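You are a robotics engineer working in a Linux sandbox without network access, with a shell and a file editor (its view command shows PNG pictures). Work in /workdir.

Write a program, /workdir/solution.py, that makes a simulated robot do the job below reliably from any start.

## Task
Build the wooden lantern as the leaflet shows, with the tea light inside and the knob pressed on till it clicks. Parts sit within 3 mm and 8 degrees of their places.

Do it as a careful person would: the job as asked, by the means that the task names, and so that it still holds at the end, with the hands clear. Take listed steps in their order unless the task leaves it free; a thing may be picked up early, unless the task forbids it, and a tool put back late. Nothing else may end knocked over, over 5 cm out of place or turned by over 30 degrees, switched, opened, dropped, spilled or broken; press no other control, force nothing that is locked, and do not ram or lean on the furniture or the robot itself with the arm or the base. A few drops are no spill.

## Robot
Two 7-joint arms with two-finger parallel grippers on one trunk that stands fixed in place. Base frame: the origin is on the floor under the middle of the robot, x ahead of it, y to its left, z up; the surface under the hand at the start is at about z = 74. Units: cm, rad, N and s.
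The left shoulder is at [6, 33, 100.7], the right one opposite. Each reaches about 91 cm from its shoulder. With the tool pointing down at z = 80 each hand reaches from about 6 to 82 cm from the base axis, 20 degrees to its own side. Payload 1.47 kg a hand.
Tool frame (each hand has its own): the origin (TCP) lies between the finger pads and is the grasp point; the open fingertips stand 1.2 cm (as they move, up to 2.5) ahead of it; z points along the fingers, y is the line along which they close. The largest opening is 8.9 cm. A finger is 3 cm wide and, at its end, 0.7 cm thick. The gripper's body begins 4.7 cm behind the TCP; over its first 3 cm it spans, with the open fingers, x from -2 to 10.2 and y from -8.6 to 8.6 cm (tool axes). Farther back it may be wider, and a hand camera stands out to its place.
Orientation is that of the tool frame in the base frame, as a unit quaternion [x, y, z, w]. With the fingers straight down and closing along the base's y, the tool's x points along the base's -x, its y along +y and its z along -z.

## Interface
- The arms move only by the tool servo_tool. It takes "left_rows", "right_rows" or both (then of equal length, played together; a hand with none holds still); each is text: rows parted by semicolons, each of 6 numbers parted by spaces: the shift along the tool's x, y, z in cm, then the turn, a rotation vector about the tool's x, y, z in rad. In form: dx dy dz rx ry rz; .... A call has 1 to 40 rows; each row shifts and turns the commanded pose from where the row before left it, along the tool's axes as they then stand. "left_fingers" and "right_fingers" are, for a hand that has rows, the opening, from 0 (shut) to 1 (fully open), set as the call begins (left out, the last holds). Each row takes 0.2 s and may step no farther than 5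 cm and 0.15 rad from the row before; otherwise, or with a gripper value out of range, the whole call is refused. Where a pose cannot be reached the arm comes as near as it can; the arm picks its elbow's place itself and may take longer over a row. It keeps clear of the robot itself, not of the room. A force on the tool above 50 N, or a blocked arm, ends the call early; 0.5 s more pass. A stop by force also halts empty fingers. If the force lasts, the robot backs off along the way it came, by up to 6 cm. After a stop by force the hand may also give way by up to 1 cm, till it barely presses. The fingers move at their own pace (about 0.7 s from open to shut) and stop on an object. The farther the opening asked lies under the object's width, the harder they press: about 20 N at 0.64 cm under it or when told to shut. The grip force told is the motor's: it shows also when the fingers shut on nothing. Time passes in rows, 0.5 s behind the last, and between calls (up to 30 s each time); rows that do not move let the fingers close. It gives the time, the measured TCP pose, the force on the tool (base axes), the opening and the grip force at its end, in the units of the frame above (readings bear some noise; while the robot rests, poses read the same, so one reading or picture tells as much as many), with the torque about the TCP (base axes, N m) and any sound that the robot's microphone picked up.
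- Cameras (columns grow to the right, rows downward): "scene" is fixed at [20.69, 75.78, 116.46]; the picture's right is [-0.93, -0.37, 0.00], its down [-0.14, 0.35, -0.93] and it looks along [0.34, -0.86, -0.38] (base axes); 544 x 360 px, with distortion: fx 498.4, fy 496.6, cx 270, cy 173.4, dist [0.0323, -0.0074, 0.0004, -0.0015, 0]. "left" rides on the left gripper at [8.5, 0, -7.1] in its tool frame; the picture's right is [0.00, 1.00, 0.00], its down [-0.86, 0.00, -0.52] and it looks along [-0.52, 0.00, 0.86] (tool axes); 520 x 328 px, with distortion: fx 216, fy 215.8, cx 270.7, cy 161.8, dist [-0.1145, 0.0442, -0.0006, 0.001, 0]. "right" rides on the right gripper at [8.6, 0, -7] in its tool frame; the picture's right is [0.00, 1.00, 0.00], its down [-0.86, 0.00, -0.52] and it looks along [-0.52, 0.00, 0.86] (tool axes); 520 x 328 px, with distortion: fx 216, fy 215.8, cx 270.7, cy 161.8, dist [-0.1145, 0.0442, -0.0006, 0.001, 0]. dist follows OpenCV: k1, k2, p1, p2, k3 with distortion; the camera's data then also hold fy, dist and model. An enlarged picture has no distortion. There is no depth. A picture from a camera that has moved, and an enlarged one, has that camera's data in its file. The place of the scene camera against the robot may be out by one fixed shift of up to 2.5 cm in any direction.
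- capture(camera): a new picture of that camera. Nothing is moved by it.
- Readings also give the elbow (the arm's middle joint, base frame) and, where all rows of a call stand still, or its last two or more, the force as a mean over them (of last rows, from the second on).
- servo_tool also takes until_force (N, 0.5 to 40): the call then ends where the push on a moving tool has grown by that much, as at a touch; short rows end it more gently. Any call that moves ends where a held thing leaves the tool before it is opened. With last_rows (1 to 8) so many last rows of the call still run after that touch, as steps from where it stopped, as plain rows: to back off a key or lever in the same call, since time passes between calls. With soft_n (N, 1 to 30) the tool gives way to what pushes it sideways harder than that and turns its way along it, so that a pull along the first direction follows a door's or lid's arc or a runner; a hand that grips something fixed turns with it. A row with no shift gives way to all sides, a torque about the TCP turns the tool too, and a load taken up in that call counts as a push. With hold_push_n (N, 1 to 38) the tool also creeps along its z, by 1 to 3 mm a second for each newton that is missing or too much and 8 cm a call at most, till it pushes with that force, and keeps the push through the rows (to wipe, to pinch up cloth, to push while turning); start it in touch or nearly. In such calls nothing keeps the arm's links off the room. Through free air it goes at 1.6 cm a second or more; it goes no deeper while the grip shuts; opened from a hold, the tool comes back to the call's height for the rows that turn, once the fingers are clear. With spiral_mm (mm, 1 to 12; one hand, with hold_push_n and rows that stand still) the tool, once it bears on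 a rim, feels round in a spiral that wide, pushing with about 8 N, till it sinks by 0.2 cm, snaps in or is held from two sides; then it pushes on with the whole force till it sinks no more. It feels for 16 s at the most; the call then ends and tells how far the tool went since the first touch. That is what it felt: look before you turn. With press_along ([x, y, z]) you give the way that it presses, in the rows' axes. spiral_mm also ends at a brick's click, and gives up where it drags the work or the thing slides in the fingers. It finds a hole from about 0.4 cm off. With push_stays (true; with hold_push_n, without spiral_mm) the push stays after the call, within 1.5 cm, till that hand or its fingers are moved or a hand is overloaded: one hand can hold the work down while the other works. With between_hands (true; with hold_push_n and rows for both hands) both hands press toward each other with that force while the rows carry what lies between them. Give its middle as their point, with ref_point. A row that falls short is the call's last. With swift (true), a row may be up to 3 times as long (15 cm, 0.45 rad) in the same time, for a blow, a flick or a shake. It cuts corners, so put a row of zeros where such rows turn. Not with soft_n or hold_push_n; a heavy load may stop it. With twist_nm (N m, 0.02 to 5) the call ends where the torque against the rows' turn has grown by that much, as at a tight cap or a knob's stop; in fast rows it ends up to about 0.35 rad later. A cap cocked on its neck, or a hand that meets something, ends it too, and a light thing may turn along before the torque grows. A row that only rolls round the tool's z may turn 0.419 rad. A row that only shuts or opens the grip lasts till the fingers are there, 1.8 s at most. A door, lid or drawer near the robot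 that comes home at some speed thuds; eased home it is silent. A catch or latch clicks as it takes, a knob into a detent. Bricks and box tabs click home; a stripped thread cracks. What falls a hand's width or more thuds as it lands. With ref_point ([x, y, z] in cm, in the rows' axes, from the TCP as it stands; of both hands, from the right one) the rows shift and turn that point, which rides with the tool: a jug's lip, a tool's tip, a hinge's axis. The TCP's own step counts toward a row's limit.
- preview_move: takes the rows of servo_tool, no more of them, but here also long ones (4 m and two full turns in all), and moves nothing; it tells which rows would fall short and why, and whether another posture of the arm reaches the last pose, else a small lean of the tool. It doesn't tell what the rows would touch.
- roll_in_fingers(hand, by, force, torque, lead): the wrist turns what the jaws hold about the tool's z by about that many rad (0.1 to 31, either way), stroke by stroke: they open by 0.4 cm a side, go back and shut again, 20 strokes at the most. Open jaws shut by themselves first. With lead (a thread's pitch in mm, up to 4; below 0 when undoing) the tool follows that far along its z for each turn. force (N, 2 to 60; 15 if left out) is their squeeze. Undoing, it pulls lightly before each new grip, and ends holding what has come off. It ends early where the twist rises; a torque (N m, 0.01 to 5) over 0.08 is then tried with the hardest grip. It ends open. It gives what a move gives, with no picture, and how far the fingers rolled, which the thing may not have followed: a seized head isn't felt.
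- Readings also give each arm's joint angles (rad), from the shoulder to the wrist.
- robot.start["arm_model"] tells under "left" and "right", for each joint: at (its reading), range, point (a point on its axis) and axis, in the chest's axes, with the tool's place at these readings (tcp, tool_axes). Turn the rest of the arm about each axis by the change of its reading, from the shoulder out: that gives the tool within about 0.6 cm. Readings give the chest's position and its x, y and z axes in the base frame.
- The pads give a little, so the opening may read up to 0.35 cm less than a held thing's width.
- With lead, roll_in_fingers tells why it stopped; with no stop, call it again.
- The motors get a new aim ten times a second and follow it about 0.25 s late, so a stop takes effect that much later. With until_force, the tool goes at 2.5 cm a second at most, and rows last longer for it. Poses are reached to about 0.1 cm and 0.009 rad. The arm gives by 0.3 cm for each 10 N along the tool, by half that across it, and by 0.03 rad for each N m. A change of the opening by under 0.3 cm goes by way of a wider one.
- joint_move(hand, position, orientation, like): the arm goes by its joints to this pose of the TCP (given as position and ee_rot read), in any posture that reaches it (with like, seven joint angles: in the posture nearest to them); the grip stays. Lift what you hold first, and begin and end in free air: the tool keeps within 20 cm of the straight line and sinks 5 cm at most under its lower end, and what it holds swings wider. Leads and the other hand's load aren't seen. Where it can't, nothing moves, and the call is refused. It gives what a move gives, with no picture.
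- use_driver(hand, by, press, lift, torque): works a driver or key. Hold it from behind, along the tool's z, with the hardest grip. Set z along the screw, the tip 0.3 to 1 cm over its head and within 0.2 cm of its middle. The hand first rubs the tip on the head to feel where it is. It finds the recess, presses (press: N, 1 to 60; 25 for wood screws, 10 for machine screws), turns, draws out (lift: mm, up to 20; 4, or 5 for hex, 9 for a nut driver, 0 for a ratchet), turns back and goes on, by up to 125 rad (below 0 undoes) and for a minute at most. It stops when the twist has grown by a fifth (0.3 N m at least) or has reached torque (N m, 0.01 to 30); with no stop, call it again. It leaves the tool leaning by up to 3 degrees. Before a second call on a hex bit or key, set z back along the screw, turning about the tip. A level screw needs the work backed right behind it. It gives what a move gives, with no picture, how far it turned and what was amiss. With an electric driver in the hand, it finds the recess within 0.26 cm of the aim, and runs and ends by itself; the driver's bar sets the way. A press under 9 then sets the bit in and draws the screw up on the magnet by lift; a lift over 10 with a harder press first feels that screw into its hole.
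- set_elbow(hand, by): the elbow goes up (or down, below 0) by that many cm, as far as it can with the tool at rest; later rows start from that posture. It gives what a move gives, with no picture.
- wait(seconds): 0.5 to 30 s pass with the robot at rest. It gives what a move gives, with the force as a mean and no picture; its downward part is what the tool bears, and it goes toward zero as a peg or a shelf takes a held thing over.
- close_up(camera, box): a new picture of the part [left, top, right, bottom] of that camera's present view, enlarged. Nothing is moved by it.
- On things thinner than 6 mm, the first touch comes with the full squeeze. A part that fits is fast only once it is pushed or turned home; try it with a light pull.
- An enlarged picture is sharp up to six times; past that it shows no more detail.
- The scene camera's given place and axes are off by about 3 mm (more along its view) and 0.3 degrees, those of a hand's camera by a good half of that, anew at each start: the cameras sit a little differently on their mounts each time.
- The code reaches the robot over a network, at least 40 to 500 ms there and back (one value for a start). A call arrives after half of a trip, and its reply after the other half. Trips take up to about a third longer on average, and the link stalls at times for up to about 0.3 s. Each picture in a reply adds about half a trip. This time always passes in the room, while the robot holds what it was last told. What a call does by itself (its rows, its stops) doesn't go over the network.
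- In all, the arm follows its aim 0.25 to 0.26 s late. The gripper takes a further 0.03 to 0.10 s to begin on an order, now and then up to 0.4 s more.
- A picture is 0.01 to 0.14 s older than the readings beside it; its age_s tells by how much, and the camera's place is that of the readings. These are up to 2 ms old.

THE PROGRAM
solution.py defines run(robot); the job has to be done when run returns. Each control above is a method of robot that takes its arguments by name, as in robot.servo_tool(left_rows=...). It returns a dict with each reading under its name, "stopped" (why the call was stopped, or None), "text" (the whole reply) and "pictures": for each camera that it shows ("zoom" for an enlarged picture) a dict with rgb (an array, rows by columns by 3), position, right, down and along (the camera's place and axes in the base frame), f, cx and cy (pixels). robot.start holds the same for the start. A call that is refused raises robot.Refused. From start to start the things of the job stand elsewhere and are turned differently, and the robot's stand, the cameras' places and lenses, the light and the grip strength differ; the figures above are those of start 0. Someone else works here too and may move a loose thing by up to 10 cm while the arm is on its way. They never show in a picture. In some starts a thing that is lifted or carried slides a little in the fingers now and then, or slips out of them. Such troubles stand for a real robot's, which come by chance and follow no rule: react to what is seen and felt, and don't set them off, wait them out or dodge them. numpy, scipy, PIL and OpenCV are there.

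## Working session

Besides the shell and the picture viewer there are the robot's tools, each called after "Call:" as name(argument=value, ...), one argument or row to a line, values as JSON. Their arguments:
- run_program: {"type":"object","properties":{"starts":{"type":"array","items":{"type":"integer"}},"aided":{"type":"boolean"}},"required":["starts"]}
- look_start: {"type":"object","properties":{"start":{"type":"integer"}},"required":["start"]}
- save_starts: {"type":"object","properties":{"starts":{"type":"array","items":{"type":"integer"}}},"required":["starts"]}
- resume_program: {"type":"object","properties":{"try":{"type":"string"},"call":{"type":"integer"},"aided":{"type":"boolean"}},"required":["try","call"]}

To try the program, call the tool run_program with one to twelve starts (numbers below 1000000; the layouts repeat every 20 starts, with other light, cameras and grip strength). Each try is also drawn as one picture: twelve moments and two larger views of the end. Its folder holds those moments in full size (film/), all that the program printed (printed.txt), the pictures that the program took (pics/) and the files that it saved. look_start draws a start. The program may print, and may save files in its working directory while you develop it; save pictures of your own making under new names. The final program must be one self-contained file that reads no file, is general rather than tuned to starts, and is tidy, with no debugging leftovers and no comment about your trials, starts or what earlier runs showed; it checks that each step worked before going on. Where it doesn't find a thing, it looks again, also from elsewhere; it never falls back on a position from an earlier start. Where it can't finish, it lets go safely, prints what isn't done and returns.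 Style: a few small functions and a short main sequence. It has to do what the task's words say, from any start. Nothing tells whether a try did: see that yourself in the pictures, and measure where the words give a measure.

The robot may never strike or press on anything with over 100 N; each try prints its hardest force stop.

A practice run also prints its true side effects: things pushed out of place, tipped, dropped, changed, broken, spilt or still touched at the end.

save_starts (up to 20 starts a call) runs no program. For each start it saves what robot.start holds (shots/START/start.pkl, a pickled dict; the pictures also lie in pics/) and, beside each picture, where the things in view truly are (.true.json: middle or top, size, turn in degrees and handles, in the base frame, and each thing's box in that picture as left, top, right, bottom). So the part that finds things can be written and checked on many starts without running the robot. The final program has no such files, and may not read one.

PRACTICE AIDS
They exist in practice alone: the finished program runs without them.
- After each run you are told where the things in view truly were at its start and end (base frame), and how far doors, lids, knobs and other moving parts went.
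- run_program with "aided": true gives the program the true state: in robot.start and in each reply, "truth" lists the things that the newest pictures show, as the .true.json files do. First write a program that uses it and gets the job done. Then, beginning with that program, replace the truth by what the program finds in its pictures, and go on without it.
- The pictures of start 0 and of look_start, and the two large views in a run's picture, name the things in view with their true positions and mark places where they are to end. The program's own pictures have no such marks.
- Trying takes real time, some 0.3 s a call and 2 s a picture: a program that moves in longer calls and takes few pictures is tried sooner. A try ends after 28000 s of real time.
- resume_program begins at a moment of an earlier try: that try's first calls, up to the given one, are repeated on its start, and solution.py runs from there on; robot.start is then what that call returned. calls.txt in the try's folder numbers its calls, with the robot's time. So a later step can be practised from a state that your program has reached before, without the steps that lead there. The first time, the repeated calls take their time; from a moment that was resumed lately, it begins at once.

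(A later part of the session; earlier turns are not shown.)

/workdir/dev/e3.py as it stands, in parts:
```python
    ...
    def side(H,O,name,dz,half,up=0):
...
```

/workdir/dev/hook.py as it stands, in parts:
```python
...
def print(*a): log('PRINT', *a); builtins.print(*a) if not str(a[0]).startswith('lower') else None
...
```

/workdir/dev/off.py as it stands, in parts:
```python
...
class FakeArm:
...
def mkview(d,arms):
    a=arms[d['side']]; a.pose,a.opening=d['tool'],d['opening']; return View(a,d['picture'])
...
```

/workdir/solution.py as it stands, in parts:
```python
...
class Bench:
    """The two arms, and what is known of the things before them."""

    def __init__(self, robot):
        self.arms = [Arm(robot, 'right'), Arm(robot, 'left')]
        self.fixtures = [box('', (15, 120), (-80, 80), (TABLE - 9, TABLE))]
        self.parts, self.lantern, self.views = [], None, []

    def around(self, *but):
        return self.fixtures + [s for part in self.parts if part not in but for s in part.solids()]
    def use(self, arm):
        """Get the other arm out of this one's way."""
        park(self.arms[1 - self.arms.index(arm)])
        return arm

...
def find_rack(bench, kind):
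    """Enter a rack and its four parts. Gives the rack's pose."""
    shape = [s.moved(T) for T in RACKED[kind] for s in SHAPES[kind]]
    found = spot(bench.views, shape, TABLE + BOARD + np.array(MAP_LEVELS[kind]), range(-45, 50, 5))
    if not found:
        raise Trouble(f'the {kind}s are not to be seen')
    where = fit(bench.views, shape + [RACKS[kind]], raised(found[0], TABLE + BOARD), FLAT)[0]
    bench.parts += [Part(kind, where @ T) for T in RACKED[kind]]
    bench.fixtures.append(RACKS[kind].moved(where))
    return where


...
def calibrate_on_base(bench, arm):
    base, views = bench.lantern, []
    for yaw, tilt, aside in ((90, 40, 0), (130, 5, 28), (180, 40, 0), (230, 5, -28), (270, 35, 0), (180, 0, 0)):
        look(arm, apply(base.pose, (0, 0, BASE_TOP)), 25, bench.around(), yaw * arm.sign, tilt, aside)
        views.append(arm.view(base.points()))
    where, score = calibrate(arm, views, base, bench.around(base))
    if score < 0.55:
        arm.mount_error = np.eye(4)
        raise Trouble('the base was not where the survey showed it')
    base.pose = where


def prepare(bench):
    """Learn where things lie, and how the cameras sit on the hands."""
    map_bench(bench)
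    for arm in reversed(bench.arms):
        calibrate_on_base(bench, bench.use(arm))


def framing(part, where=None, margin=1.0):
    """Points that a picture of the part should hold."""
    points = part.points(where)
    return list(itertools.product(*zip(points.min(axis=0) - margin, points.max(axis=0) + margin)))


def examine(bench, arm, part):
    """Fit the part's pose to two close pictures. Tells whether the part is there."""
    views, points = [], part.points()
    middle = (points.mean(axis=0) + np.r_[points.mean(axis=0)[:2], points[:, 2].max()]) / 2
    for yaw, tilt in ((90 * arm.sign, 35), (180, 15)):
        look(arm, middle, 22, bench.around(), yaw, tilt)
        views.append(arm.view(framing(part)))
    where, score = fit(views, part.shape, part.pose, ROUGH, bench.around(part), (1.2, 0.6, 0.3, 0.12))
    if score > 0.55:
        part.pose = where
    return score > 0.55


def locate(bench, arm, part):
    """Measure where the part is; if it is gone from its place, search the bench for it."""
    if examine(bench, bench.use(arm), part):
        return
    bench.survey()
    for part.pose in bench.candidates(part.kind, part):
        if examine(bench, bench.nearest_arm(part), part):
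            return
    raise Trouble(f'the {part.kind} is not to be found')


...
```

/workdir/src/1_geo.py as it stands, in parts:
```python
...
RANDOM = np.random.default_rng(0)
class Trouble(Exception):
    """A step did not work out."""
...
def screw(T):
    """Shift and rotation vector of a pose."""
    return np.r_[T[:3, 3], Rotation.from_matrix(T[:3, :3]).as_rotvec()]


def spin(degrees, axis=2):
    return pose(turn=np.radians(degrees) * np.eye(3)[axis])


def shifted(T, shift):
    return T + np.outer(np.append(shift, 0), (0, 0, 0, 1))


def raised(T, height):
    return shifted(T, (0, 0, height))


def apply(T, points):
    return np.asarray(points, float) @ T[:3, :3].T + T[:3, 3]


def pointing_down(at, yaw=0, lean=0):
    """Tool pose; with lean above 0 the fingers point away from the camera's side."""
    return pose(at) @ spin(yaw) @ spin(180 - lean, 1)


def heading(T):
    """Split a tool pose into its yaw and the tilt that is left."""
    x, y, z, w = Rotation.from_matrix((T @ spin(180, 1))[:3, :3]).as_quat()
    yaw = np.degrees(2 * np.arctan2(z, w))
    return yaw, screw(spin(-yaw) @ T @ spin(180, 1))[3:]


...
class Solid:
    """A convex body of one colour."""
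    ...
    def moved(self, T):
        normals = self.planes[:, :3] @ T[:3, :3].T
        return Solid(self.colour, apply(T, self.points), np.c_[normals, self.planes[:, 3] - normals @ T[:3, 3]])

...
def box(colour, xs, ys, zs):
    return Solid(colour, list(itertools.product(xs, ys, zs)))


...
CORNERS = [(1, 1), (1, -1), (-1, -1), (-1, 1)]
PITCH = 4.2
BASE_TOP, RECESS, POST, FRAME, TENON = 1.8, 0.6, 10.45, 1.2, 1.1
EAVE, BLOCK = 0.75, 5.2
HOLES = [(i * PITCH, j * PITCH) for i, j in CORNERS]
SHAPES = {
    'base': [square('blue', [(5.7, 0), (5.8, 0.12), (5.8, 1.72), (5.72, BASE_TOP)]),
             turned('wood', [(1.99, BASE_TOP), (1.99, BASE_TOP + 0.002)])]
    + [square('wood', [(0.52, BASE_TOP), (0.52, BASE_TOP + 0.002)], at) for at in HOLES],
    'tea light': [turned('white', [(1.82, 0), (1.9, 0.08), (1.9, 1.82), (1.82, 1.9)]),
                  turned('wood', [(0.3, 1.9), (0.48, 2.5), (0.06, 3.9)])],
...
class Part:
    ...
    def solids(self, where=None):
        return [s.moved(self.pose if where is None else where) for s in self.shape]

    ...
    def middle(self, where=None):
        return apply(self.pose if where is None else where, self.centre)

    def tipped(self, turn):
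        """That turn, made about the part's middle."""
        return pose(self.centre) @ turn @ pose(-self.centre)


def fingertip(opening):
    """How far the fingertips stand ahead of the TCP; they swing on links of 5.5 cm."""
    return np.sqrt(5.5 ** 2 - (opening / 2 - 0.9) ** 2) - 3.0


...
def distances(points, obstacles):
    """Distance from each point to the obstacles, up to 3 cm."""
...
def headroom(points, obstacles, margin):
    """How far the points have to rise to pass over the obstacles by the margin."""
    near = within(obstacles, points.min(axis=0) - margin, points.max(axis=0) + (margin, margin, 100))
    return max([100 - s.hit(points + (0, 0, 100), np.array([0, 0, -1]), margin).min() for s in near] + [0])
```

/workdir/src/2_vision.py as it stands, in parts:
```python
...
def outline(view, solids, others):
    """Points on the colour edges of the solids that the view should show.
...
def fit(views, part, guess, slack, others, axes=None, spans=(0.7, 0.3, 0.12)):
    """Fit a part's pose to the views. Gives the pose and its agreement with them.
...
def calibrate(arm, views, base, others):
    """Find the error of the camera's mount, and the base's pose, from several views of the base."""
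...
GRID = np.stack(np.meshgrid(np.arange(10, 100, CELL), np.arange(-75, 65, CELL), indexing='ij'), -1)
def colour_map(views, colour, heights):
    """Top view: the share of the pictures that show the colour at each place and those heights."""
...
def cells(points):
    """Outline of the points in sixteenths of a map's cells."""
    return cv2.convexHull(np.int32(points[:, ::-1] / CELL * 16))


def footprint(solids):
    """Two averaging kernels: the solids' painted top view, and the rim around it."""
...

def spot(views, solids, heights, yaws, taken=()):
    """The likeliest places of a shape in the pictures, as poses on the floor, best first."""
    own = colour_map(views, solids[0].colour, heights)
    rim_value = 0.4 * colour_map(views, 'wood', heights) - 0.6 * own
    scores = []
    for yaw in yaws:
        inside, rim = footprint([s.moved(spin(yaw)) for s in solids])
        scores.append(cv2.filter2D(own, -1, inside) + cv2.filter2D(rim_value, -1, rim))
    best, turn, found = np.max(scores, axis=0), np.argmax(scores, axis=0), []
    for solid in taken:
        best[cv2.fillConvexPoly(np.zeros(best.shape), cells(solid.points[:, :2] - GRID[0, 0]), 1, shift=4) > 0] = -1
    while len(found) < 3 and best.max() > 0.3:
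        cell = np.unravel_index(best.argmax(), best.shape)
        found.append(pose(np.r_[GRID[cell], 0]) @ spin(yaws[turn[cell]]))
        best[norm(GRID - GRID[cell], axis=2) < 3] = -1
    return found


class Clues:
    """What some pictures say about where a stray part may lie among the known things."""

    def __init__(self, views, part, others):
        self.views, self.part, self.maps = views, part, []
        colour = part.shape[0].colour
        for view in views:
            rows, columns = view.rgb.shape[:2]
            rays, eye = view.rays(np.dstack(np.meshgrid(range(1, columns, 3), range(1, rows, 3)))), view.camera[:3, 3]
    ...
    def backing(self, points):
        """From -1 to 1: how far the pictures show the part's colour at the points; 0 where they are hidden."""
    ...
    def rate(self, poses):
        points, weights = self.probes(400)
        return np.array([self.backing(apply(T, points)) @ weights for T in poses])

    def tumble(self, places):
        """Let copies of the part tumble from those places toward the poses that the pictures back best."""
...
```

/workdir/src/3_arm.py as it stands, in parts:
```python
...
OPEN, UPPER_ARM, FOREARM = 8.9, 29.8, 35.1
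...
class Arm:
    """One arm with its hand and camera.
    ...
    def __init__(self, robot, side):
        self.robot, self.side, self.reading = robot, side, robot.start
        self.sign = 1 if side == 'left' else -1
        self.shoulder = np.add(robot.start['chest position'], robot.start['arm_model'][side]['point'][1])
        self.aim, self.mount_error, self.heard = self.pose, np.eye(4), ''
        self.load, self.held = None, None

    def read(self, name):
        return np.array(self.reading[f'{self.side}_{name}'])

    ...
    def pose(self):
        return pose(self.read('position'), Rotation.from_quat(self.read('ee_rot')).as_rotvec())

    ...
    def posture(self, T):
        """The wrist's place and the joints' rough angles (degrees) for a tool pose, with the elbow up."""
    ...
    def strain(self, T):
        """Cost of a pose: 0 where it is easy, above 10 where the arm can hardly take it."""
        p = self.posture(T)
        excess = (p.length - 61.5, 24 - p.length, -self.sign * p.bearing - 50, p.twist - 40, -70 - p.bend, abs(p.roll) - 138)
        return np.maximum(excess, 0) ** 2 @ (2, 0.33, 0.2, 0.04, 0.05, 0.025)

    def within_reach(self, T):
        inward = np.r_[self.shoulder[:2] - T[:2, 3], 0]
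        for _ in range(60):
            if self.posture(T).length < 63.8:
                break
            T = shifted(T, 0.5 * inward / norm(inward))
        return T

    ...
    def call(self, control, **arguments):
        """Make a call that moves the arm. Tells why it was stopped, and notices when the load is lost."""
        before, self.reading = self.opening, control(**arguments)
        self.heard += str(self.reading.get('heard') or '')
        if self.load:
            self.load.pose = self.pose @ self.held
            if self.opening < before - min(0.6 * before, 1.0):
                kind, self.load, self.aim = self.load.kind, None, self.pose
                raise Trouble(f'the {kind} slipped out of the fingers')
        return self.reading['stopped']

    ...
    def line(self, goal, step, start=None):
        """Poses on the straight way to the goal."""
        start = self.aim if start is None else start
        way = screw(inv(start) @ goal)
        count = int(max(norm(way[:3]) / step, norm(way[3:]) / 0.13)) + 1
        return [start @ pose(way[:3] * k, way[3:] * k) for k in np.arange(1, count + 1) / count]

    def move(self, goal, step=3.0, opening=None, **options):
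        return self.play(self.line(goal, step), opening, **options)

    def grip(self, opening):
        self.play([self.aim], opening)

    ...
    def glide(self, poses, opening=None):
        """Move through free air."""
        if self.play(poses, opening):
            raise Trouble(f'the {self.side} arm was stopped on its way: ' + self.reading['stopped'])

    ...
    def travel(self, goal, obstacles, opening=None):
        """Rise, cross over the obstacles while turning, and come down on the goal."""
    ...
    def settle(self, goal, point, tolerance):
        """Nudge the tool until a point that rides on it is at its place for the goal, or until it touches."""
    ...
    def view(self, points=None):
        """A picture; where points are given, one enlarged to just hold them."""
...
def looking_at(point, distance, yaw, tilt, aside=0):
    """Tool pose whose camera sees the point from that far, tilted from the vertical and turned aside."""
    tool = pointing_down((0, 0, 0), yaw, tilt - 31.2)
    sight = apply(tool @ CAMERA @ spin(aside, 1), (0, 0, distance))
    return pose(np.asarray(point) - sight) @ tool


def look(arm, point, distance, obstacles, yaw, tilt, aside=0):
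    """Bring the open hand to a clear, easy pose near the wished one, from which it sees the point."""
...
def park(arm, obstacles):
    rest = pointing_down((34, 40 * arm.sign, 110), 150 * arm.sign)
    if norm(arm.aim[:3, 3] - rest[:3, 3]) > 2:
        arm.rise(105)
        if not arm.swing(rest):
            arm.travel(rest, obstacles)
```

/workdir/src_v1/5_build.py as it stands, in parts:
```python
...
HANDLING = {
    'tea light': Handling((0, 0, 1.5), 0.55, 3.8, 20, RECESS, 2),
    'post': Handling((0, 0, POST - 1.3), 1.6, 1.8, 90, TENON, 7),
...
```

```bash
cd /workdir; python3 - <<'E'
p='src/3_arm.py'; s=open(p).read()
s=s.replace("self.load, self.held = None, None","self.load, self.held, self.width = None, None, None")
s=s.replace("before, self.reading = self.opening, control(**arguments)","self.reading = control(**arguments)")
s=s.replace("if self.opening < before - min(0.6 * before, 1.0):","if self.opening < max(0.4 * self.width, self.width - 1):")
open(p,'w').write(s)
E
cat > src/4_bench.py <<'E'


# ---------------------------------------------------------------- finding things

TABLE, BOARD, RACK = 74.0, 0.9, 1.2
SURVEY = {'right': [(60, -38), (45, -12)], 'left': [(65, 2), (48, 27)]}
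MAP_LEVELS = {'base': [1.8], 'roof': [1.2], 'frame': [1.0], 'tea light': [1.4], 'knob': [1.0],
              'post': [3.0, 6.0, 9.0, 11.3], 'panel': [10.2]}
RACKED = {'post': [pose((x, 0, RACK)) for x in (-7.5, -2.5, 2.5, 7.5)],
          'panel': [pose((x, 0, 0)) @ spin(90) for x in (-6, -2, 2, 6)]}
RACKS = {'post': box('wood', (-9.5, 9.5), (-1.8, 1.8), (0, RACK)),
         'panel': box('wood', (-7.6, 7.6), (-4.9, 4.9), (0, RACK))}
LEAFLET = Solid('white', [(x, y, z) for y in (-22.5, 22.5) for x, z in ((-1.5, 0), (12, 27), (19, 0))])
ROUGH = (0.8, 0.8, 0.5, 0.15, 0.15, 0.15)
FLAT = (0.3, 0.3, 0.03, 0.002, 0.002, 0.04)
WIDE = (1.2, 0.6, 0.3, 0.12)
LOOKALIKES = {'post': [spin(30), spin(60)], 'panel': [spin(180, 1)], 'frame': [spin(180, 1)], 'tea light': [spin(180, 1)],
              'knob': [spin(180, 1)] + [spin(a) @ spin(b, 1) for a in range(0, 360, 60) for b in (45, 90, 135)]}


class Bench:
    """The two arms, and what is known of the things before them."""

    def __init__(self, robot):
        self.arms = [Arm(robot, 'right'), Arm(robot, 'left')]
        self.fixtures = [box('', (15, 120), (-80, 80), (TABLE - 9, TABLE))]
        self.arm, self.parts, self.lantern, self.board = self.arms[0], [], None, None

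    def around(self, *but):
        return self.fixtures + [s for part in self.parts if part not in but for s in part.solids()]

    def use(self, arm):
        """Get the other arm out of this one's way."""
        park(self.arms[1 - self.arms.index(arm)], self.around())
        self.arm = arm
        return arm

    def arm_for(self, point):
        """Choose the arm that is to look at a place."""
        def bother(arm):
            x, y, _ = point - arm.shoulder
            across = -arm.sign * np.degrees(np.arctan2(y, x))
            return max(abs(np.hypot(x, y) - 43) - 13, 0) + max(across - 40, 0) / 2 + 4 * (arm is not self.arm)

        return self.use(min(self.arms, key=bother))

    def survey(self):
        views = []
        for arm in self.arms:
            for x, y in SURVEY[self.use(arm).side]:
                arm.travel(looking_at((x, y, TABLE), 43, 180, 8), self.around(), OPEN)
                views.append(arm.view())
        return views


def find_first(views, name, shape, yaws, taken=()):
    """The likeliest pose of an upright shape on the board."""
    where = spot(views, shape, TABLE + BOARD + np.array(MAP_LEVELS[name]), yaws, taken)
    if where is None:
        raise Trouble(f'no {name} is to be seen')
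    return raised(where, TABLE + BOARD)


def find_rack(bench, views, kind):
    """Enter a rack and its four parts. Gives the rack's pose."""
    shape = [s.moved(T) for T in RACKED[kind] for s in SHAPES[kind]]
    rack = Part('rack', find_first(views, kind, shape, range(-45, 50, 5)), shape + [RACKS[kind]])
    where = fit(views, rack, rack.pose, FLAT, [])[0]
    bench.parts += [Part(kind, where @ T) for T in RACKED[kind]]
    bench.fixtures.append(RACKS[kind].moved(where))
    return where


def map_bench(bench):
    """Take a survey, and enter all parts, the board and the leaflet roughly."""
    views, bench.parts, bench.fixtures = bench.survey(), [], bench.fixtures[:1]
    find_rack(bench, views, 'panel')
    bench.board = find_rack(bench, views, 'post') @ pose((-4, -29.5, 0))
    bench.fixtures.append(box('', (-15, 15), (-36, 36), (-BOARD, 0)).moved(bench.board))
    foot = spot(views, [box('white', (-1, 1), (-21, 21), (0, 1))], [TABLE + 1], range(-25, 30, 5))
    if foot is not None:
        bench.fixtures.append(LEAFLET.moved(raised(foot, TABLE)))
    for kind in ('base', 'roof', 'frame', 'tea light', 'knob'):
        yaws = range(0, 5 if kind in ('tea light', 'knob') else 90, 5)
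        bench.parts.append(Part(kind, find_first(views, kind, SHAPES[kind], yaws, bench.around()[len(bench.fixtures):])))
    bench.lantern = next(part for part in bench.parts if part.kind == 'base')


def calibrate_on_base(bench, arm):
    base, views = bench.lantern, []
    for yaw, tilt, aside in ((90, 40, 0), (130, 5, 28), (180, 40, 0), (230, 5, -28), (270, 35, 0), (180, 0, 0)):
        look(arm, apply(base.pose, (0, 0, BASE_TOP)), 25, bench.around(), yaw * arm.sign, tilt, aside)
        views.append(arm.view(base.points()))
    where, score = calibrate(arm, views, base, bench.around(base))
    if score < 0.55:
        arm.mount_error = np.eye(4)
        raise Trouble('the base was not where the survey showed it')
    base.pose = where


def prepare(bench):
    """Learn where things lie, and how the cameras sit on the hands."""
    map_bench(bench)
    for arm in reversed(bench.arms):
        calibrate_on_base(bench, bench.use(arm))


def framing(part, margin=1.0):
    """Points that a picture of the part should hold."""
    points = part.points()
    return list(itertools.product(*zip(points.min(axis=0) - margin, points.max(axis=0) + margin)))


def lookalikes(part, where):
    """The pose, and others in which the part has nearly the same outline."""
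    return [where] + [where @ part.tipped(turn) for turn in LOOKALIKES.get(part.kind, [])]


def levelled(bench, part, where):
    """The pose made exact, if the part lies about flat on the table or the board."""
    if part.kind in ('tea light', 'knob'):
        where = where @ spin(np.degrees(np.arctan2(where[2, 1], where[2, 0])))
    axis = where[:3, abs(where[2, :3]).argmax()]
    lean = np.cross(axis * np.sign(axis[2]), (0, 0, 1))
    flat = where @ part.tipped(pose(turn=lean @ where[:3, :3]))
    sunk = headroom(part.points(raised(flat, -1)), bench.fixtures, 0) - 1
    return raised(flat, sunk) if norm(lean) * np.ptp(part.points(), axis=0).max() < 0.4 and abs(sunk) < 0.2 else where


def examine(bench, part):
    """Fit the part's pose to two close pictures. Tells whether the part is there."""
    views, point = [], np.append(part.middle()[:2], (part.middle()[2] + part.points()[:, 2].max()) / 2)
    arm, others = bench.arm_for(point), bench.around(part)
    for yaw, tilt in ((90 * arm.sign, 35), (180, 15)):
        look(arm, point, 22, bench.around(), yaw, tilt)
        views.append(arm.view(framing(part)))
    guesses = lookalikes(part, part.pose) if part.kind == 'knob' else [part.pose]
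    where, score = max((fit(views, part, T, ROUGH, others, spans=WIDE) for T in guesses), key=lambda f: f[1])
    if score < 0.6:
        return False
    part.pose = levelled(bench, part, where)
    if part is not bench.lantern and norm((part.middle() - bench.lantern.middle())[:2]) < 6:
        where, score = fit(views, bench.lantern, bench.lantern.pose, FLAT, bench.around(bench.lantern))
        if score > 0.6:
            bench.lantern.pose = where
    return True


def identify(views, part, others, near):
    """The pose, in any attitude, that best explains what the pictures show of the part near a place."""
    clues, guesses = Clues(views, part, others), []
    for T in clues.tumble(RANDOM.uniform((-17, -17, TABLE), (17, 17, TABLE + 20), (150000, 3)) + np.append(near[:2], 0)):
        if all(norm(part.middle(T) - part.middle(other)) > 1.5 for other in guesses):
            guesses.append(T)
    fits = [fit(views, part, T, ROUGH, others) for guess in guesses[:3] for T in lookalikes(part, guess)]
    poses, scores = zip(*fits)
    merits = np.add(scores, 2 * clues.rate(poses))
    return poses[merits.argmax()], scores[merits.argmax()]


def search(bench, part, near):
    """Look for the part from all around a place. Tells whether it was found."""
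    arm, others, views = bench.arm_for(near), bench.around(part), []
    for yaw, tilt in ((70, 35), (140, 20), (220, 20), (290, 35)):
        look(arm, (*near[:2], TABLE + 3), 32, others, yaw * arm.sign, tilt)
        views.append(arm.view())
    where, score = identify(views, part, others, near)
    if score > 0.4:
        part.pose = where
    return score > 0.4 and examine(bench, part)


def stray_places(bench, part):
    """Places on the whole bench that show the part's colour with no known thing to account for it."""
    clues, grid, places = Clues(bench.survey(), part, bench.around(part)), GRID[::2, ::2], []
    layers = [clues.backing(np.dstack([grid, np.full(grid.shape[:2], TABLE + z)])) for z in (0.3, 1.2, 2.5, 5)]
    strength = cv2.GaussianBlur(np.max(layers, axis=0), (0, 0), 1.2)
    for _ in range(4):
        nearness = strength - norm(grid - part.middle()[:2], axis=2) / 100
        cell = np.unravel_index(np.where(strength > 0.2, nearness, -9).argmax(), strength.shape)
        if strength[cell] > 0.2:
            places.append(np.append(grid[cell], TABLE))
            strength[norm(grid - grid[cell], axis=2) < 12] = 0
    return places


def locate(bench, part):
    """Measure where the part is; if it is not where it should be, search near there and then everywhere."""
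    last = part.pose
    if examine(bench, part) or search(bench, part, part.middle()):
        return
    part.pose = last
    if not any(search(bench, part, place) for place in stray_places(bench, part)):
        part.pose = last
        raise Trouble(f'the {part.kind} is not to be found')
E
python3 - <<'E'
p='/workdir/src/2_vision.py'; s=open(p).read()
a=s.index('def spot('); b=s.index('class Clues')
s=s[:a]+'''def spot(views, solids, heights, yaws, taken=()):
    """The likeliest place of an upright shape in the pictures, as a pose on the floor, or None."""
    own = colour_map(views, solids[0].colour, heights)
    rim_value = 0.4 * colour_map(views, 'wood', heights) - 0.6 * own
    scores = []
    for yaw in yaws:
        inside, rim = footprint([s.moved(spin(yaw)) for s in solids])
        scores.append(cv2.filter2D(own, -1, inside) + cv2.filter2D(rim_value, -1, rim))
    best = np.max(scores, axis=0)
    for solid in taken:
        best[cv2.fillConvexPoly(np.zeros(best.shape), cells(solid.points[:, :2] - GRID[0, 0]), 1, shift=4) > 0] = -1
    cell = np.unravel_index(best.argmax(), best.shape)
    return pose(np.r_[GRID[cell], 0]) @ spin(yaws[np.argmax(scores, axis=0)[cell]]) if best[cell] > 0.3 else None


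'''+s[b:]
open(p,'w').write(s)
E
cat > src/5_plan.py <<'E'


# ---------------------------------------------------------------- choosing grasps

# A pinch is a frame in the part, closed along its y. Floor is the lowest that the fingers may reach on the
# upright part, entry how deep the part goes into its seat, and press the force that seats it.
Pinch = collections.namedtuple('Pinch', 'frame width cost')
Handling = collections.namedtuple('Handling', 'pinches turn floor entry press')
HANDLING = {
    'tea light': Handling([Pinch(pose((0, 0, 1.35)), 3.8, 0)], 20, 0.95, RECESS, 2),
    'post': Handling([Pinch(pose((0, 0, z)), 1.8, cost) for z, cost in ((8.9, 0), (7.1, 6), (5.2, 12))], 90, 0, TENON, 7),
    'panel': Handling([Pinch(pose((0, 0, 9.15)), 0.4, 0)]
                      + [Pinch(pose((x, 0, z)), 0.4, 10) for x in (-2.6, 2.6) for z in (1.2, 5.2, 9.15)]
                      + [Pinch(pose((0, 0, z)) @ spin(90), 7.3, cost) for z, cost in ((9.2, 8), (5.2, 12), (1.5, 15))],
                      180, 0, POST, 3),
    'frame': Handling([Pinch(pose((0, y, 0.6)), 3.0, 0) for y in (-4.3, 4.3)], 90, 0.18, TENON, 7),
    'roof': Handling([Pinch(pose((0, 0, 4.55)), 3.0, 0)], 90, 3.8, EAVE, 4),
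    'knob': Handling([Pinch(pose((0, 0, 1.4)), 2.48, 0)], 20, 0.25, 1.0, 32),
}
SPARE, DEPTH, STEEPEST = 2.0, 1.3, 0.42
Target = collections.namedtuple('Target', 'cost pose floor seat')
Plan = collections.namedtuple('Plan', 'cost arm width grasp source target')


def symmetries(part):
    """Turns after which the part is as before."""
    ends = (0, 180) if part.kind == 'post' else (0,)
    return [part.tipped(spin(yaw) @ spin(end, 1)) for end in ends for yaw in range(0, 360, HANDLING[part.kind].turn)]


def backward(tool):
    """The way out from a grasp that keeps the part between the open fingers, for 1 cm of height."""
    way = (0, 0, 1) - tool[2, 1] * tool[:3, 1]
    return way / way[2]


def kept_above(floor, where, grasp, width):
    """The grasp, drawn back as far as the fingers need to stay above the floor with the part at that pose."""
    tool = where @ grasp
    lowest = tool[2] @ (0, 0, fingertip(width), 1) - abs(tool[2, :2]) @ (1.55, width / 2 + 1.2)
    return shifted(grasp, max(floor - lowest, 0) * backward(tool) @ where[:3, :3])


def looseness(pinch, grasp):
    """Cost of a grasp whose pads cover the pinch only with their rim."""
    x, _, z = (pinch.frame[:3, 3] - grasp[:3, 3]) @ grasp[:3, :3]
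    outside = max(abs(x) - 1.55, z - fingertip(pinch.width))
    return 25 * max(outside + 0.5, 0) ** 2 + 1000 * (outside > 0.12)


def awkwardness(arm, tool):
    """Cost of a tool pose for its lean, and for the strain on the arm there and a little higher."""
    lean = np.degrees(np.arccos(min(-tool[2, 2], 1)))
    return (lean / 20 + (lean / 25) ** 2 + 15 * abs(tool[2, 1]) + abs(arm.posture(tool).roll) / 90
            + arm.strain(tool) + arm.strain(raised(tool, 8)))


def crowding(arm, tool, width, obstacles, own=()):
    """Cost of how near the hand comes to other things, and its palm to the part, on the way to a pose."""
    opening = min(width + SPARE, OPEN)
    points, way = arm.body(tool, opening), backward(tool)
    ahead = (points - tool[:3, 3]) @ tool[:3, 2]
    tips, palm = np.r_[points[ahead > -1], apply(tool, [(x, y * width / 2, fingertip(width)) for x, y in CORNERS] * np.array([1.55, 1, 1]))], points[ahead < -4.6]
    body = distances(points[ahead <= -1], obstacles).min()
    gaps = [distances(tips, obstacles).min(), distances(tips + way, obstacles).min(), body, body,
            distances(points + 5 * way, obstacles).min(), distances(np.r_[palm, palm + 4 * way], own).min()]
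    return np.maximum((0.05, 0.8, 0.6, 2, 2, 0.8) - np.array(gaps), 0) ** 2 @ (3000, 30, 500, 8, 10, 300)


def seats(bench, part, seat):
    """Targets in the lantern. A panel may be let go early; a round part should be stood upright first."""
    tilt = np.degrees(np.arccos(np.clip(part.pose[2, 2], -1, 1))) * (part.kind in ('tea light', 'knob'))
    targets = []
    for yaw in range(0, 360, HANDLING[part.kind].turn):
        for short in (0, 3, 4.5) if part.kind == 'panel' else (0,):
            where = raised(bench.lantern.pose @ seat @ spin(yaw), short)
            targets.append(Target(tilt + 3 * short, where, where[2, 3] + HANDLING[part.kind].floor, seat @ spin(yaw)))
    return targets


def free_places(bench, arm, obstacles):
    """Places on the board, facing away from the shoulder, where the hand has most room to lean both ways."""
    ring = np.array([(r * np.cos(a), r * np.sin(a), 3) for r in (0, 2.5, 5, 7) for a in np.arange(0, 6.3, 0.3)])
    places = []
    for x, y in itertools.product(range(-9, 10, 3), range(-30, 31, 3)):
        at = apply(bench.board, (x, y, 0))
        place = pose(at) @ spin(np.degrees(np.arctan2(*(at - arm.shoulder)[1::-1])))
        tools = [place @ pointing_down((0, 0, 3.6), 180, lean) for lean in (-55, 25)]
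        cost = sum(arm.strain(T) + crowding(arm, T, 3.0, obstacles) for T in tools)
        places.append((cost + 10 * (3 - distances(apply(place, ring), obstacles).min()) ** 2, place))
    return sorted(places, key=lambda place: place[0])[:3]


def rests(bench, part, arm, obstacles):
    """Targets on the board from which the part is easier to take: upright, or lying with its top toward the arm."""
    standing = [] if part.kind in ('post', 'panel') else [spin(yaw) for yaw in range(0, 360, 30)]
    lying = [] if part.kind in ('frame', 'roof') else [spin(-90, 1) @ spin(yaw) for yaw in range(0, 360, 90)]
    targets = []
    for cost, place in free_places(bench, arm, obstacles):
        for extra, turn in [(0, T) for T in standing] + [(30 if standing else 0, T) for T in lying]:
            where = place @ pose((*-part.middle(turn)[:2], 0.15 - part.points(turn)[:, 2].min())) @ turn
            floor = place[2, 3] + 0.1 + HANDLING[part.kind].floor * (turn[2, 2] > 0.5)
            targets.append(Target(45 + extra + cost / 4, where, floor, None))
    return targets


def ways(part, arm, targets):
    """All ways for an arm to take the part to the targets, with their costs save for crowding."""
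    floor = part.points()[:, 2].min() + 0.07
    for pinch, lean in itertools.product(HANDLING[part.kind].pinches, np.arange(-180, 180, 7.5)):
        plain = pinch.frame @ pointing_down((0, 0, 0), 0, lean) @ pose((0, 0, DEPTH - fingertip(pinch.width)))
        ends = [target for target in targets if (target.pose @ plain)[2, 2] < -STEEPEST]
        for source in [part.pose @ T for T in symmetries(part)] if ends else []:
            if (source @ plain)[2, 2] < -STEEPEST:
                taken = kept_above(floor, source, plain, pinch.width)
                cost = pinch.cost + awkwardness(arm, source @ taken)
                for target in ends if cost < 100 else []:
                    grasp = kept_above(target.floor, target.pose, taken, pinch.width)
                    yield Plan(cost + target.cost + looseness(pinch, grasp), arm, pinch.width, grasp, source, target)


def easiest(bench, part, plans, setbacks):
    """The plan that costs least, all told. After setbacks chance has a say, so that another way is tried."""
    obstacles, known, best = bench.around(part), {}, None

    def cost_at(where, way):
        tool = where @ way.grasp
        key = (way.arm, way.width, tool.round(2).tobytes())
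        if key not in known:
            known[key] = awkwardness(way.arm, tool), crowding(way.arm, tool, way.width, obstacles, part.solids(where))
        return known[key]

    plans = [way._replace(cost=way.cost + 3 * (way.arm is not bench.arm) + 4 * setbacks * RANDOM.exponential())
             for way in plans]
    for way in sorted(plans, key=lambda way: way.cost):
        if way.cost > (best.cost if best else 400):
            break
        effort = sum(cost_at(way.target.pose, way))
        if effort < 150:
            effort += cost_at(way.source, way)[1]
        if effort < 150 and (not best or way.cost + effort < best.cost):
            best = way._replace(cost=way.cost + effort)
    return best


def plan(bench, part, seat, moves, setbacks):
    """The easiest way to bring the part to its seat or, where there is no easy one, to a place on the way."""
    targets = seats(bench, part, seat)
    best = easiest(bench, part, [way for arm in bench.arms for way in ways(part, arm, targets)], setbacks)
    if not best or best.cost > 45 + 15 * moves:
        plans = [way for arm in bench.arms for way in ways(part, arm, rests(bench, part, arm, bench.around(part)))]
        detour = easiest(bench, part, plans, setbacks)
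        if detour and (not best or detour.cost + 15 * moves < best.cost):
            best = detour
    if not best:
        raise Trouble(f'there is no way to take the {part.kind} where it lies')
    return best
E
rm src/5_build.py; cat > src/6_build.py <<'E'


# ---------------------------------------------------------------- taking and seating

IN_HAND = (0.15, 0.1, 0.15, 0.004, 0.03, 0.004)
SLIDES = list(itertools.product((0, 0.8, 1.6), (0, 10, -10, 20, -20)))
NUDGES = [(0, 0), (0, 0), (0, 0.08), (0, -0.08), (0.13, 0), (-0.13, 0), (0, 0.16), (0, -0.16), (0.25, 0), (-0.25, 0)]


def height_over(bench, part, seat):
    """How high the part stands over its seat; None where it is not in line with it."""
    offset = inv(bench.lantern.pose @ seat) @ part.pose
    x, y, height = part.middle(offset) - part.centre
    upright = abs(offset[2, 2]) if part.kind == 'post' else offset[2, 2]
    return height if np.hypot(x, y) < 0.3 and upright > np.cos(np.radians(7)) else None


def take(bench, part, way):
    """Look once more at the part from just above it, and grip it."""
    arm, part.pose, goal = way.arm, way.source, way.source @ way.grasp
    above = part.points()[:, 2].max() + 4.3 - goal[2, 3]
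    arm.travel(shifted(goal, above * backward(goal)), bench.around(), min(way.width + SPARE, OPEN))
    where, score = fit([arm.view(framing(part))], part, part.pose, FLAT, bench.around(part))
    if score < 0.5:
        raise Trouble(f'the {part.kind} has been moved')
    part.pose, goal = where, where @ way.grasp
    if arm.move(goal, 0.5, until_force=5) and norm((arm.pose - goal)[:3, 3]) > 0.25:
        raise Trouble(f'the fingers met something on their way to the {part.kind}')
    arm.settle(goal, (0, 0, 0), (0.08, 0.08, 0.06))
    arm.grip(0)
    if abs(arm.opening - way.width) > min(0.35, 0.6 * way.width):
        raise Trouble(f'the fingers did not close on the {part.kind}')
    arm.load, arm.held, arm.width = part, inv(way.grasp), arm.opening


def lift(arm):
    if arm.move(shifted(arm.aim, 2 * backward(arm.aim)), 0.3, until_force=12):
        raise Trouble(f'the {arm.load.kind} is caught')


def take_aim(bench, arm):
    """Measure in one picture where the lantern stands and how the load sits in the fingers."""
    part, lantern, pads = arm.load, bench.lantern, arm.pose @ pose((0, 0, 1.2))
    views, best = [arm.view(np.r_[framing(part, 1.5), framing(lantern)])], 0.45
    found = None
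    for sunk, turn in SLIDES:
        guess = raised(pads @ spin(turn, 1) @ inv(pads) @ part.pose, -sunk)
        where, score = fit(views, part, guess, IN_HAND, bench.around(part), pads)
        if score > best:
            found, best = where, score + 0.08
        if best > 0.85:
            break
    if found is None:
        raise Trouble(f'the {part.kind} is not in the fingers as it was')
    part.pose, arm.held = found, inv(arm.pose) @ found
    where, score = fit(views, lantern, lantern.pose, FLAT, bench.around(lantern))
    if score < 0.5:
        raise Trouble('the lantern has been moved')
    lantern.pose = where


def enter(bench, arm, seat):
    """Feel the load into the mouth of its seat. Gives the tool's pose for the load being home."""
    entry, obstacles = HANDLING[arm.load.kind].entry, bench.around(arm.load)
    arm.travel(raised(bench.lantern.pose @ seat @ inv(arm.held), entry + 1.8), obstacles)
    for x, y in NUDGES:
        take_aim(bench, arm)
        goal = bench.lantern.pose @ seat @ pose((x, y, 0)) @ inv(arm.held)
        arm.move(raised(goal, entry + 1), 0.6, until_force=6)
        arm.settle(raised(goal, entry + 0.25), arm.held[:3, 3], (0.05, 0.05, 0.2))
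        arm.move(raised(goal, max(entry - 0.9, 0)), 0.1, until_force=5)
        if arm.pose[2, 3] - goal[2, 3] < entry - 0.35:
            return goal
        arm.glide(arm.line(raised(goal, entry + 1.8), 0.6))
    raise Trouble(f'the {arm.load.kind} does not go into its seat')


def lower(arm, goal):
    """Go down to a pose, and on after a light touch."""
    for _ in range(4):
        if not arm.move(goal, 0.4, until_force=8):
            return


def press_home(arm, goal):
    """Push the load down until it bears on its seat; the knob, until it clicks."""
    if arm.aim[2, 3] - goal[2, 3] > 0.5:
        lower(arm, raised(goal, 0.3))
    for depth in np.arange(0.4, 3, 0.3):
        stopped = arm.move(raised(goal, -depth), 0.12, until_force=35)
        if stopped or arm.read('wrist_force')[2] > HANDLING[arm.load.kind].press or 'snap' in arm.heard:
            break
    arm.move(raised(goal, arm.pose[2, 3] - goal[2, 3]), 0.3)


def seat_load(bench, arm, target):
    """Bring the load into its seat. One that is in the seat's mouth already is only pushed on."""
    home, height = bench.lantern.pose @ target.seat, height_over(bench, arm.load, target.seat)
    short = target.pose[2, 3] - home[2, 3]
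    if height is not None and height < HANDLING[arm.load.kind].entry - 0.2:
        goal = raised(arm.aim, -height)
    else:
        lift(arm)
        goal = enter(bench, arm, target.seat)
    if short > 1:
        lower(arm, raised(goal, short))
    else:
        press_home(arm, goal)


def set_down(bench, arm, where):
    goal = where @ inv(arm.held)
    arm.travel(raised(goal, 2), bench.around(arm.load))
    arm.move(goal, 0.2, until_force=4)


def let_go(arm):
    """Open the fingers, and draw them back."""
    arm.load = None
    arm.grip(min(arm.opening + 1.2, OPEN))
    arm.glide(arm.line(arm.within_reach(shifted(arm.aim, 5 * backward(arm.aim))), 1.0))


def transfer(bench, part, way):
    """Carry out a plan. If it fails with the part in the fingers, put the part back."""
    arm = bench.use(way.arm)
    try:
        take(bench, part, way)
        source = part.pose
        if way.target.seat is None:
            lift(arm)
            set_down(bench, arm, way.target.pose)
        else:
            seat_load(bench, arm, way.target)
            part.pose = bench.lantern.pose @ way.target.seat
        settled = part.pose
        let_go(arm)
        part.pose = settled
    except Trouble:
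        if arm.load:
            set_down(bench, arm, source)
        let_go(arm)
        raise


def install(bench, kind, seat):
    """Bring a part of that kind to its seat, and make sure that it is there."""
    part, moves, setbacks = min((p for p in bench.parts if p.kind == kind), key=lambda p: p.pose[0, 3]), 0, 0
    while moves + setbacks < 10:
        try:
            locate(bench, part)
            height = height_over(bench, part, seat)
            if height is not None and height < 0.25 and (kind != 'knob' or any('snap' in a.heard for a in bench.arms)):
                bench.parts.remove(part)
                bench.lantern.shape += part.solids(seat)
                return
            transfer(bench, part, plan(bench, part, seat, moves, setbacks))
            moves += 1
        except Trouble as trouble:
            print('Trying again:', trouble)
            setbacks += 1
            if 'lantern' in str(trouble):
                locate(bench, bench.lantern)
    raise Trouble(f'the {kind} could not be put in')


def steps(lantern):
    """The leaflet's steps as (kind, seat on the base), with the far seats first."""
    def far_first(seats):
        return sorted(seats, key=lambda T: -norm((lantern.pose @ T)[:2, 3] - (0, 33)))

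    deck = BASE_TOP + POST
    return ([('tea light', pose((0, 0, BASE_TOP - RECESS)))]
            + [('post', T) for T in far_first(pose((x, y, BASE_TOP)) for x, y in HOLES)]
            + [('panel', T) for T in far_first(spin(yaw) @ pose((0, PITCH, BASE_TOP)) for yaw in range(0, 360, 90))]
            + [('frame', pose((0, 0, deck))), ('roof', pose((0, 0, deck + FRAME - EAVE))),
               ('knob', pose((0, 0, deck + FRAME - EAVE + BLOCK)))])


def run(robot):
    bench = Bench(robot)
    prepare(bench)
    for kind, seat in steps(bench.lantern):
        install(bench, kind, seat)
    for arm in bench.arms:
        park(arm, bench.around())
E
./mk.sh; cat > dev/t6.py <<'E'
from off import *
D=pickle.load(open(sys.argv[1]+'/data.pkl','rb'))
class R: start=D['start']
b=Bench(R); arms={a.side:FakeArm(a.side) for a in b.arms}
sv=D['survey'] if len(D['survey'])==4 else [D['survey'][i] for i in(1,3,5,7)]
views=[mkview(x,arms) for x in sv]; b.survey=lambda:views
t=time.time(); map_bench(b); print('map',time.time()-t)
for p in b.parts[8:]: print(p.kind,p.pose[:3,3],round(np.degrees(screw(p.pose)[5])),end='; ')
print(b.fixtures[-1].points[[0,3]])
def show(part,seat,moves=0):
    t=time.time(); w=plan(b,part,seat,moves,0); P = w.source @ w.grasp; Q = w.target.pose @ w.grasp; b.arm=w.arm
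    f=lambda T: f"{T[:3,3].round(1)} yaw {heading(T)[0]:.0f} lean {-np.degrees(heading(T)[1][1]):.0f} {np.round(w.arm.posture(T)[1:]).astype(int)}"
    print(f"plan {part.kind} {w.arm.side[0]} w{w.width} cost {w.cost:.1f} {'seat' if w.target.seat is not None else 'rest'} pick {f(P)} put {f(Q)} cpu {time.time() - t:.1f}")
    return w
if __name__=='__main__':
  for kind,seat in steps(b.lantern):
    part = min((p for p in b.parts if p.kind == kind), key=lambda p: p.pose[0, 3])
    show(part,seat)
    b.parts.remove(part); b.lantern.shape+=part.solids(seat)
E
cd dev; python3 t6.py ../runs/008_start10
```

```text
map 4.822314739227295
base [64.8  3.4 74.9] 0; roof [ 53.2 -30.   74.9] 35; frame [ 68.4 -12.4  74.9] 5; tea light [49.8 -9.  74.9] 0; knob [75.6  0.6 74.9] 0; [[ 81.7 -22.5  74. ]
 [ 81.7  22.5  74. ]]
plan tea light r w3.8 cost 3.0 seat pick [49.8 -9.  78.3] yaw 200 lean 0 [42 29  0 36 -9] put [64.8  3.4 79.5] yaw 220 lean 0 [62 32  0 64  8] cpu 0.5
plan post l w1.8 cost 5.6 seat pick [57.3 33.1 86.1] yaw 180 lean -15 [38  0  0 26  0] put [68.7 -0.8 86.8] yaw 180 lean -15 [ 59 -30   7  50  35] cpu 0.2
plan post l w1.8 cost 1.2 seat pick [62.4 33.1 86.2] yaw 180 lean -7 [47  0  0 41  0] put [68.8  7.6 86.8] yaw 180 lean -7 [ 58 -23   3  56  24] cpu 0.2
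plan post l w1.8 cost 0.4 seat pick [67.6 33.1 86.2] yaw 180 lean 0 [55  0  0 59  0] put [60.6 -0.8 86.8] yaw 180 lean 0 [ 58 -32   0  63  32] cpu 0.2
plan post l w1.8 cost 0.4 seat pick [72.6 33.  86.2] yaw 180 lean 0 [60  0  0 66  0] put [60.6  7.6 86.8] yaw 180 lean 0 [ 54 -25   0  58  25] cpu 0.2
plan panel l w0.4 cost 18.5 seat pick [59.1 21.  85.2] yaw 89 lean 15 [ 49 -18  13  57 -64] put [69.   3.7 87. ] yaw 270 lean 15 [ 60 -21  12  62 104] cpu 1.6
plan panel l w0.4 cost 11.9 seat pick [63.1 21.2 85.2] yaw 89 lean 0 [ 52 -12   0  54 -80] put [64.8 -0.8 87. ] yaw 180 lean 0 [ 61 -30   0  70  30] cpu 0.7
plan panel l w0.4 cost 6.3 seat pick [67.1 21.1 85.2] yaw 89 lean 0 [ 55 -11   0  58 -80] put [64.8  7.6 87. ] yaw 180 lean 0 [ 58 -23   0  63  23] cpu 0.4
plan panel l w0.4 cost 2.9 seat pick [71.1 21.1 85.2] yaw 89 lean 0 [ 59 -10   0  64 -81] put [60.6  3.4 87. ] yaw 90 lean 0 [ 56 -28   0  60 -62] cpu 0.3
plan frame r w3.0 cost 5.0 seat pick [ 68.8 -16.7  77.5] yaw 185 lean 0 [ 57  15   0  53 -10] put [60.5  3.4 89.8] yaw 90 lean 0 [  60   34    0   69 -124] cpu 0.1
plan roof r w3.0 cost 3.3 seat pick [ 53.  -30.2  81.5] yaw 215 lean -15 [35  2 13 21 48] put [64.5  3.4 94.2] yaw 180 lean -15 [ 58  34   7  57 -38] cpu 0.1
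plan knob r w2.48 cost 255.9 rest pick [75.3 -1.  77.6] yaw 260 lean -60 [ 61  13  59  55 109] put [ 53.6 -23.7  77.9] yaw 11 lean 30 [ 30  11   0 -16 180] cpu 6.0
```

```bash
cd /workdir; python3 - <<'E'
import json,glob,numpy as np
def truth(n):
    T={}
    for f in glob.glob(f'shots/{n}/pics/*.true.json'):
        d=json.load(open(f)); d=d if isinstance(d,list) else d.get('things',d)
        for t in d: T[(t['name'],tuple(t.get('centre',t.get('middle',[0]))))]=t
    return list(T.values())
t=truth(10); print([x for x in t if 'leaflet' in x['name']])
for n in range(20):
    t=truth(n)+truth(n+20); s=''
    for k in ('base','tea','frame','roof','knob','leaflet'):
        c=[x for x in t if k in x['name']]
        s+=f" {k} {c[0]['centre']} {c[0]['yaw']:.0f}/{c[0]['tilt']:.0f}" if c else f' {k} ?'
    print(n,s.replace(', ',','))
E
```

```text
[]
0  base [50.0,3.5,75.8] -90/0 tea [35.0,17.1,76.8] 10/0 frame [53.5,-12.5,75.5] -86/0 roof [35.5,-22.9,78.0] 57/0 knob [62.7,1.5,75.3] -126/0 leaflet [79.7,4.5,87.3] -89/0
1  base [55.0,-1.5,75.8] -90/0 tea [40.6,16.4,76.8] 54/0 frame [58.5,-17.5,75.5] -86/0 roof [45.8,-38.4,77.9] -63/13 knob [38.1,-23.1,76.2] -88/0 leaflet ?
2  base [45.0,-11.5,75.8] -90/0 tea [28.2,-26.5,76.8] 161/0 frame [48.5,-27.5,75.5] -86/0 roof [44.2,-54.0,77.1] -63/1 knob [49.5,-38.9,76.2] 100/0 leaflet [68.7,-3.9,87.3] -88/0
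3  base [55.0,-1.5,75.8] -90/0 tea [43.1,16.7,76.8] 110/0 frame [44.2,-16.9,75.5] 26/0 roof [50.0,-34.8,78.0] -43/0 knob [62.0,-43.8,75.3] 96/0 leaflet ?
4  base [50.0,3.5,75.8] -90/0 tea [36.8,-22.7,76.8] -170/0 frame [53.5,-12.5,75.5] -86/0 roof [44.6,-34.7,77.7] -116/10 knob [38.2,-16.8,76.2] 135/0 leaflet [72.7,-2.6,87.3] -89/0
5  base [45.0,-1.5,75.8] -90/0 tea [54.8,5.7,76.8] -107/0 frame [29.8,-9.5,75.5] -44/0 roof [33.3,-33.8,78.0] 17/0 knob [54.8,-34.3,76.2] 48/0 leaflet [71.4,-14.1,87.3] -84/0
6  base [65.0,-6.5,75.8] -90/0 tea [55.4,2.3,76.8] -167/0 frame [66.7,-20.8,75.5] -75/0 roof [60.3,-42.2,78.0] -147/0 knob [51.1,-27.5,76.2] 18/0 leaflet ?
7  base [50.0,-11.5,75.8] -90/0 tea [43.9,-23.5,76.8] -131/0 frame [56.2,-31.6,75.5] 85/0 roof [45.6,-52.3,77.1] 146/1 knob [64.8,-45.1,75.3] -151/0 leaflet [76.5,-2.4,87.3] -83/0
8  base [55.0,-16.5,75.8] -90/0 tea [65.8,-16.7,76.8] 56/0 frame [38.0,-19.1,75.5] -85/0 roof [52.9,-51.4,78.0] 158/0 knob [77.6,-51.0,75.3] 36/0 leaflet ?
9  base [45.0,-16.5,75.8] -90/0 tea [28.1,-27.4,76.8] 131/0 frame [48.5,-32.5,75.5] -86/0 roof [29.1,-18.1,78.0] -2/0 knob [38.5,-51.3,76.2] 2/0 leaflet [71.6,-28.2,87.3] -80/0
10  base [65.0,3.5,75.8] -90/0 tea [49.9,-9.1,76.8] 12/0 frame [68.5,-12.5,75.5] -86/0 roof [53.3,-30.2,78.0] -53/0 knob [75.7,0.5,76.2] -128/0 leaflet ?
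11  base [60.0,-16.5,75.8] -90/0 tea [55.2,-33.3,76.8] -108/0 frame [44.9,-4.4,75.5] 100/0 roof [66.1,-29.2,78.0] -91/0 knob [47.4,-46.9,76.2] -101/0 leaflet [89.5,-21.6,87.3] -107/0
12  base [60.0,-1.5,75.8] -90/0 tea [51.2,-10.9,76.8] 100/0 frame [66.8,-15.8,75.5] -91/0 roof [63.0,-44.7,77.1] 112/0 knob [58.1,-13.2,76.2] 163/0 leaflet ?
13  base [50.0,-6.5,75.8] -90/0 tea [36.1,-12.2,76.8] -112/0 frame [55.4,-20.8,75.5] 74/0 roof [47.4,-39.2,78.0] 53/0 knob [32.9,-23.2,76.2] 53/0 leaflet [77.0,0.5,87.3] -85/0
14  base [50.0,-11.5,75.8] -90/0 tea [32.0,-4.1,76.8] -140/0 frame [53.5,-27.5,75.5] -86/0 roof [37.0,-25.3,78.0] 18/0 knob [66.1,-37.7,75.3] 13/180 leaflet [77.2,-21.6,87.3] -88/0
15  base [65.0,-1.5,75.8] -90/0 tea [52.6,0.5,76.8] -3/0 frame [68.5,-17.5,75.5] -86/0 roof [51.0,-27.0,78.0] 55/0 knob [73.9,-41.4,75.3] -12/180 leaflet ?
16  base [50.0,-1.5,75.8] -90/0 tea [62.3,0.4,76.5] -104/23 frame [56.7,-20.1,75.5] 10/0 roof [38.6,-35.2,78.0] 91/0 knob [50.5,-31.2,76.2] 46/0 leaflet [77.1,-3.1,87.3] -92/0
17  base [65.0,-6.5,75.8] -90/0 tea [50.3,10.1,76.8] -6/0 frame [68.5,-22.5,75.5] -86/0 roof [57.3,-37.7,78.0] -50/0 knob [74.6,-2.0,76.2] 107/0 leaflet ?
18  base [55.0,-6.5,75.8] -90/0 tea [40.7,-17.8,76.8] -89/0 frame [58.5,-22.5,75.5] -86/0 roof [46.2,-36.8,78.0] 80/0 knob [55.9,-39.2,76.2] -98/0 leaflet [83.2,-13.1,87.3] -89/0
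19  base [60.0,3.5,75.8] -90/0 tea [48.1,-25.7,76.8] -97/0 frame [63.5,-12.5,75.5] -86/0 roof [72.6,-27.8,77.7] -113/12 knob [47.4,-17.0,76.2] -106/0 leaflet ?
```

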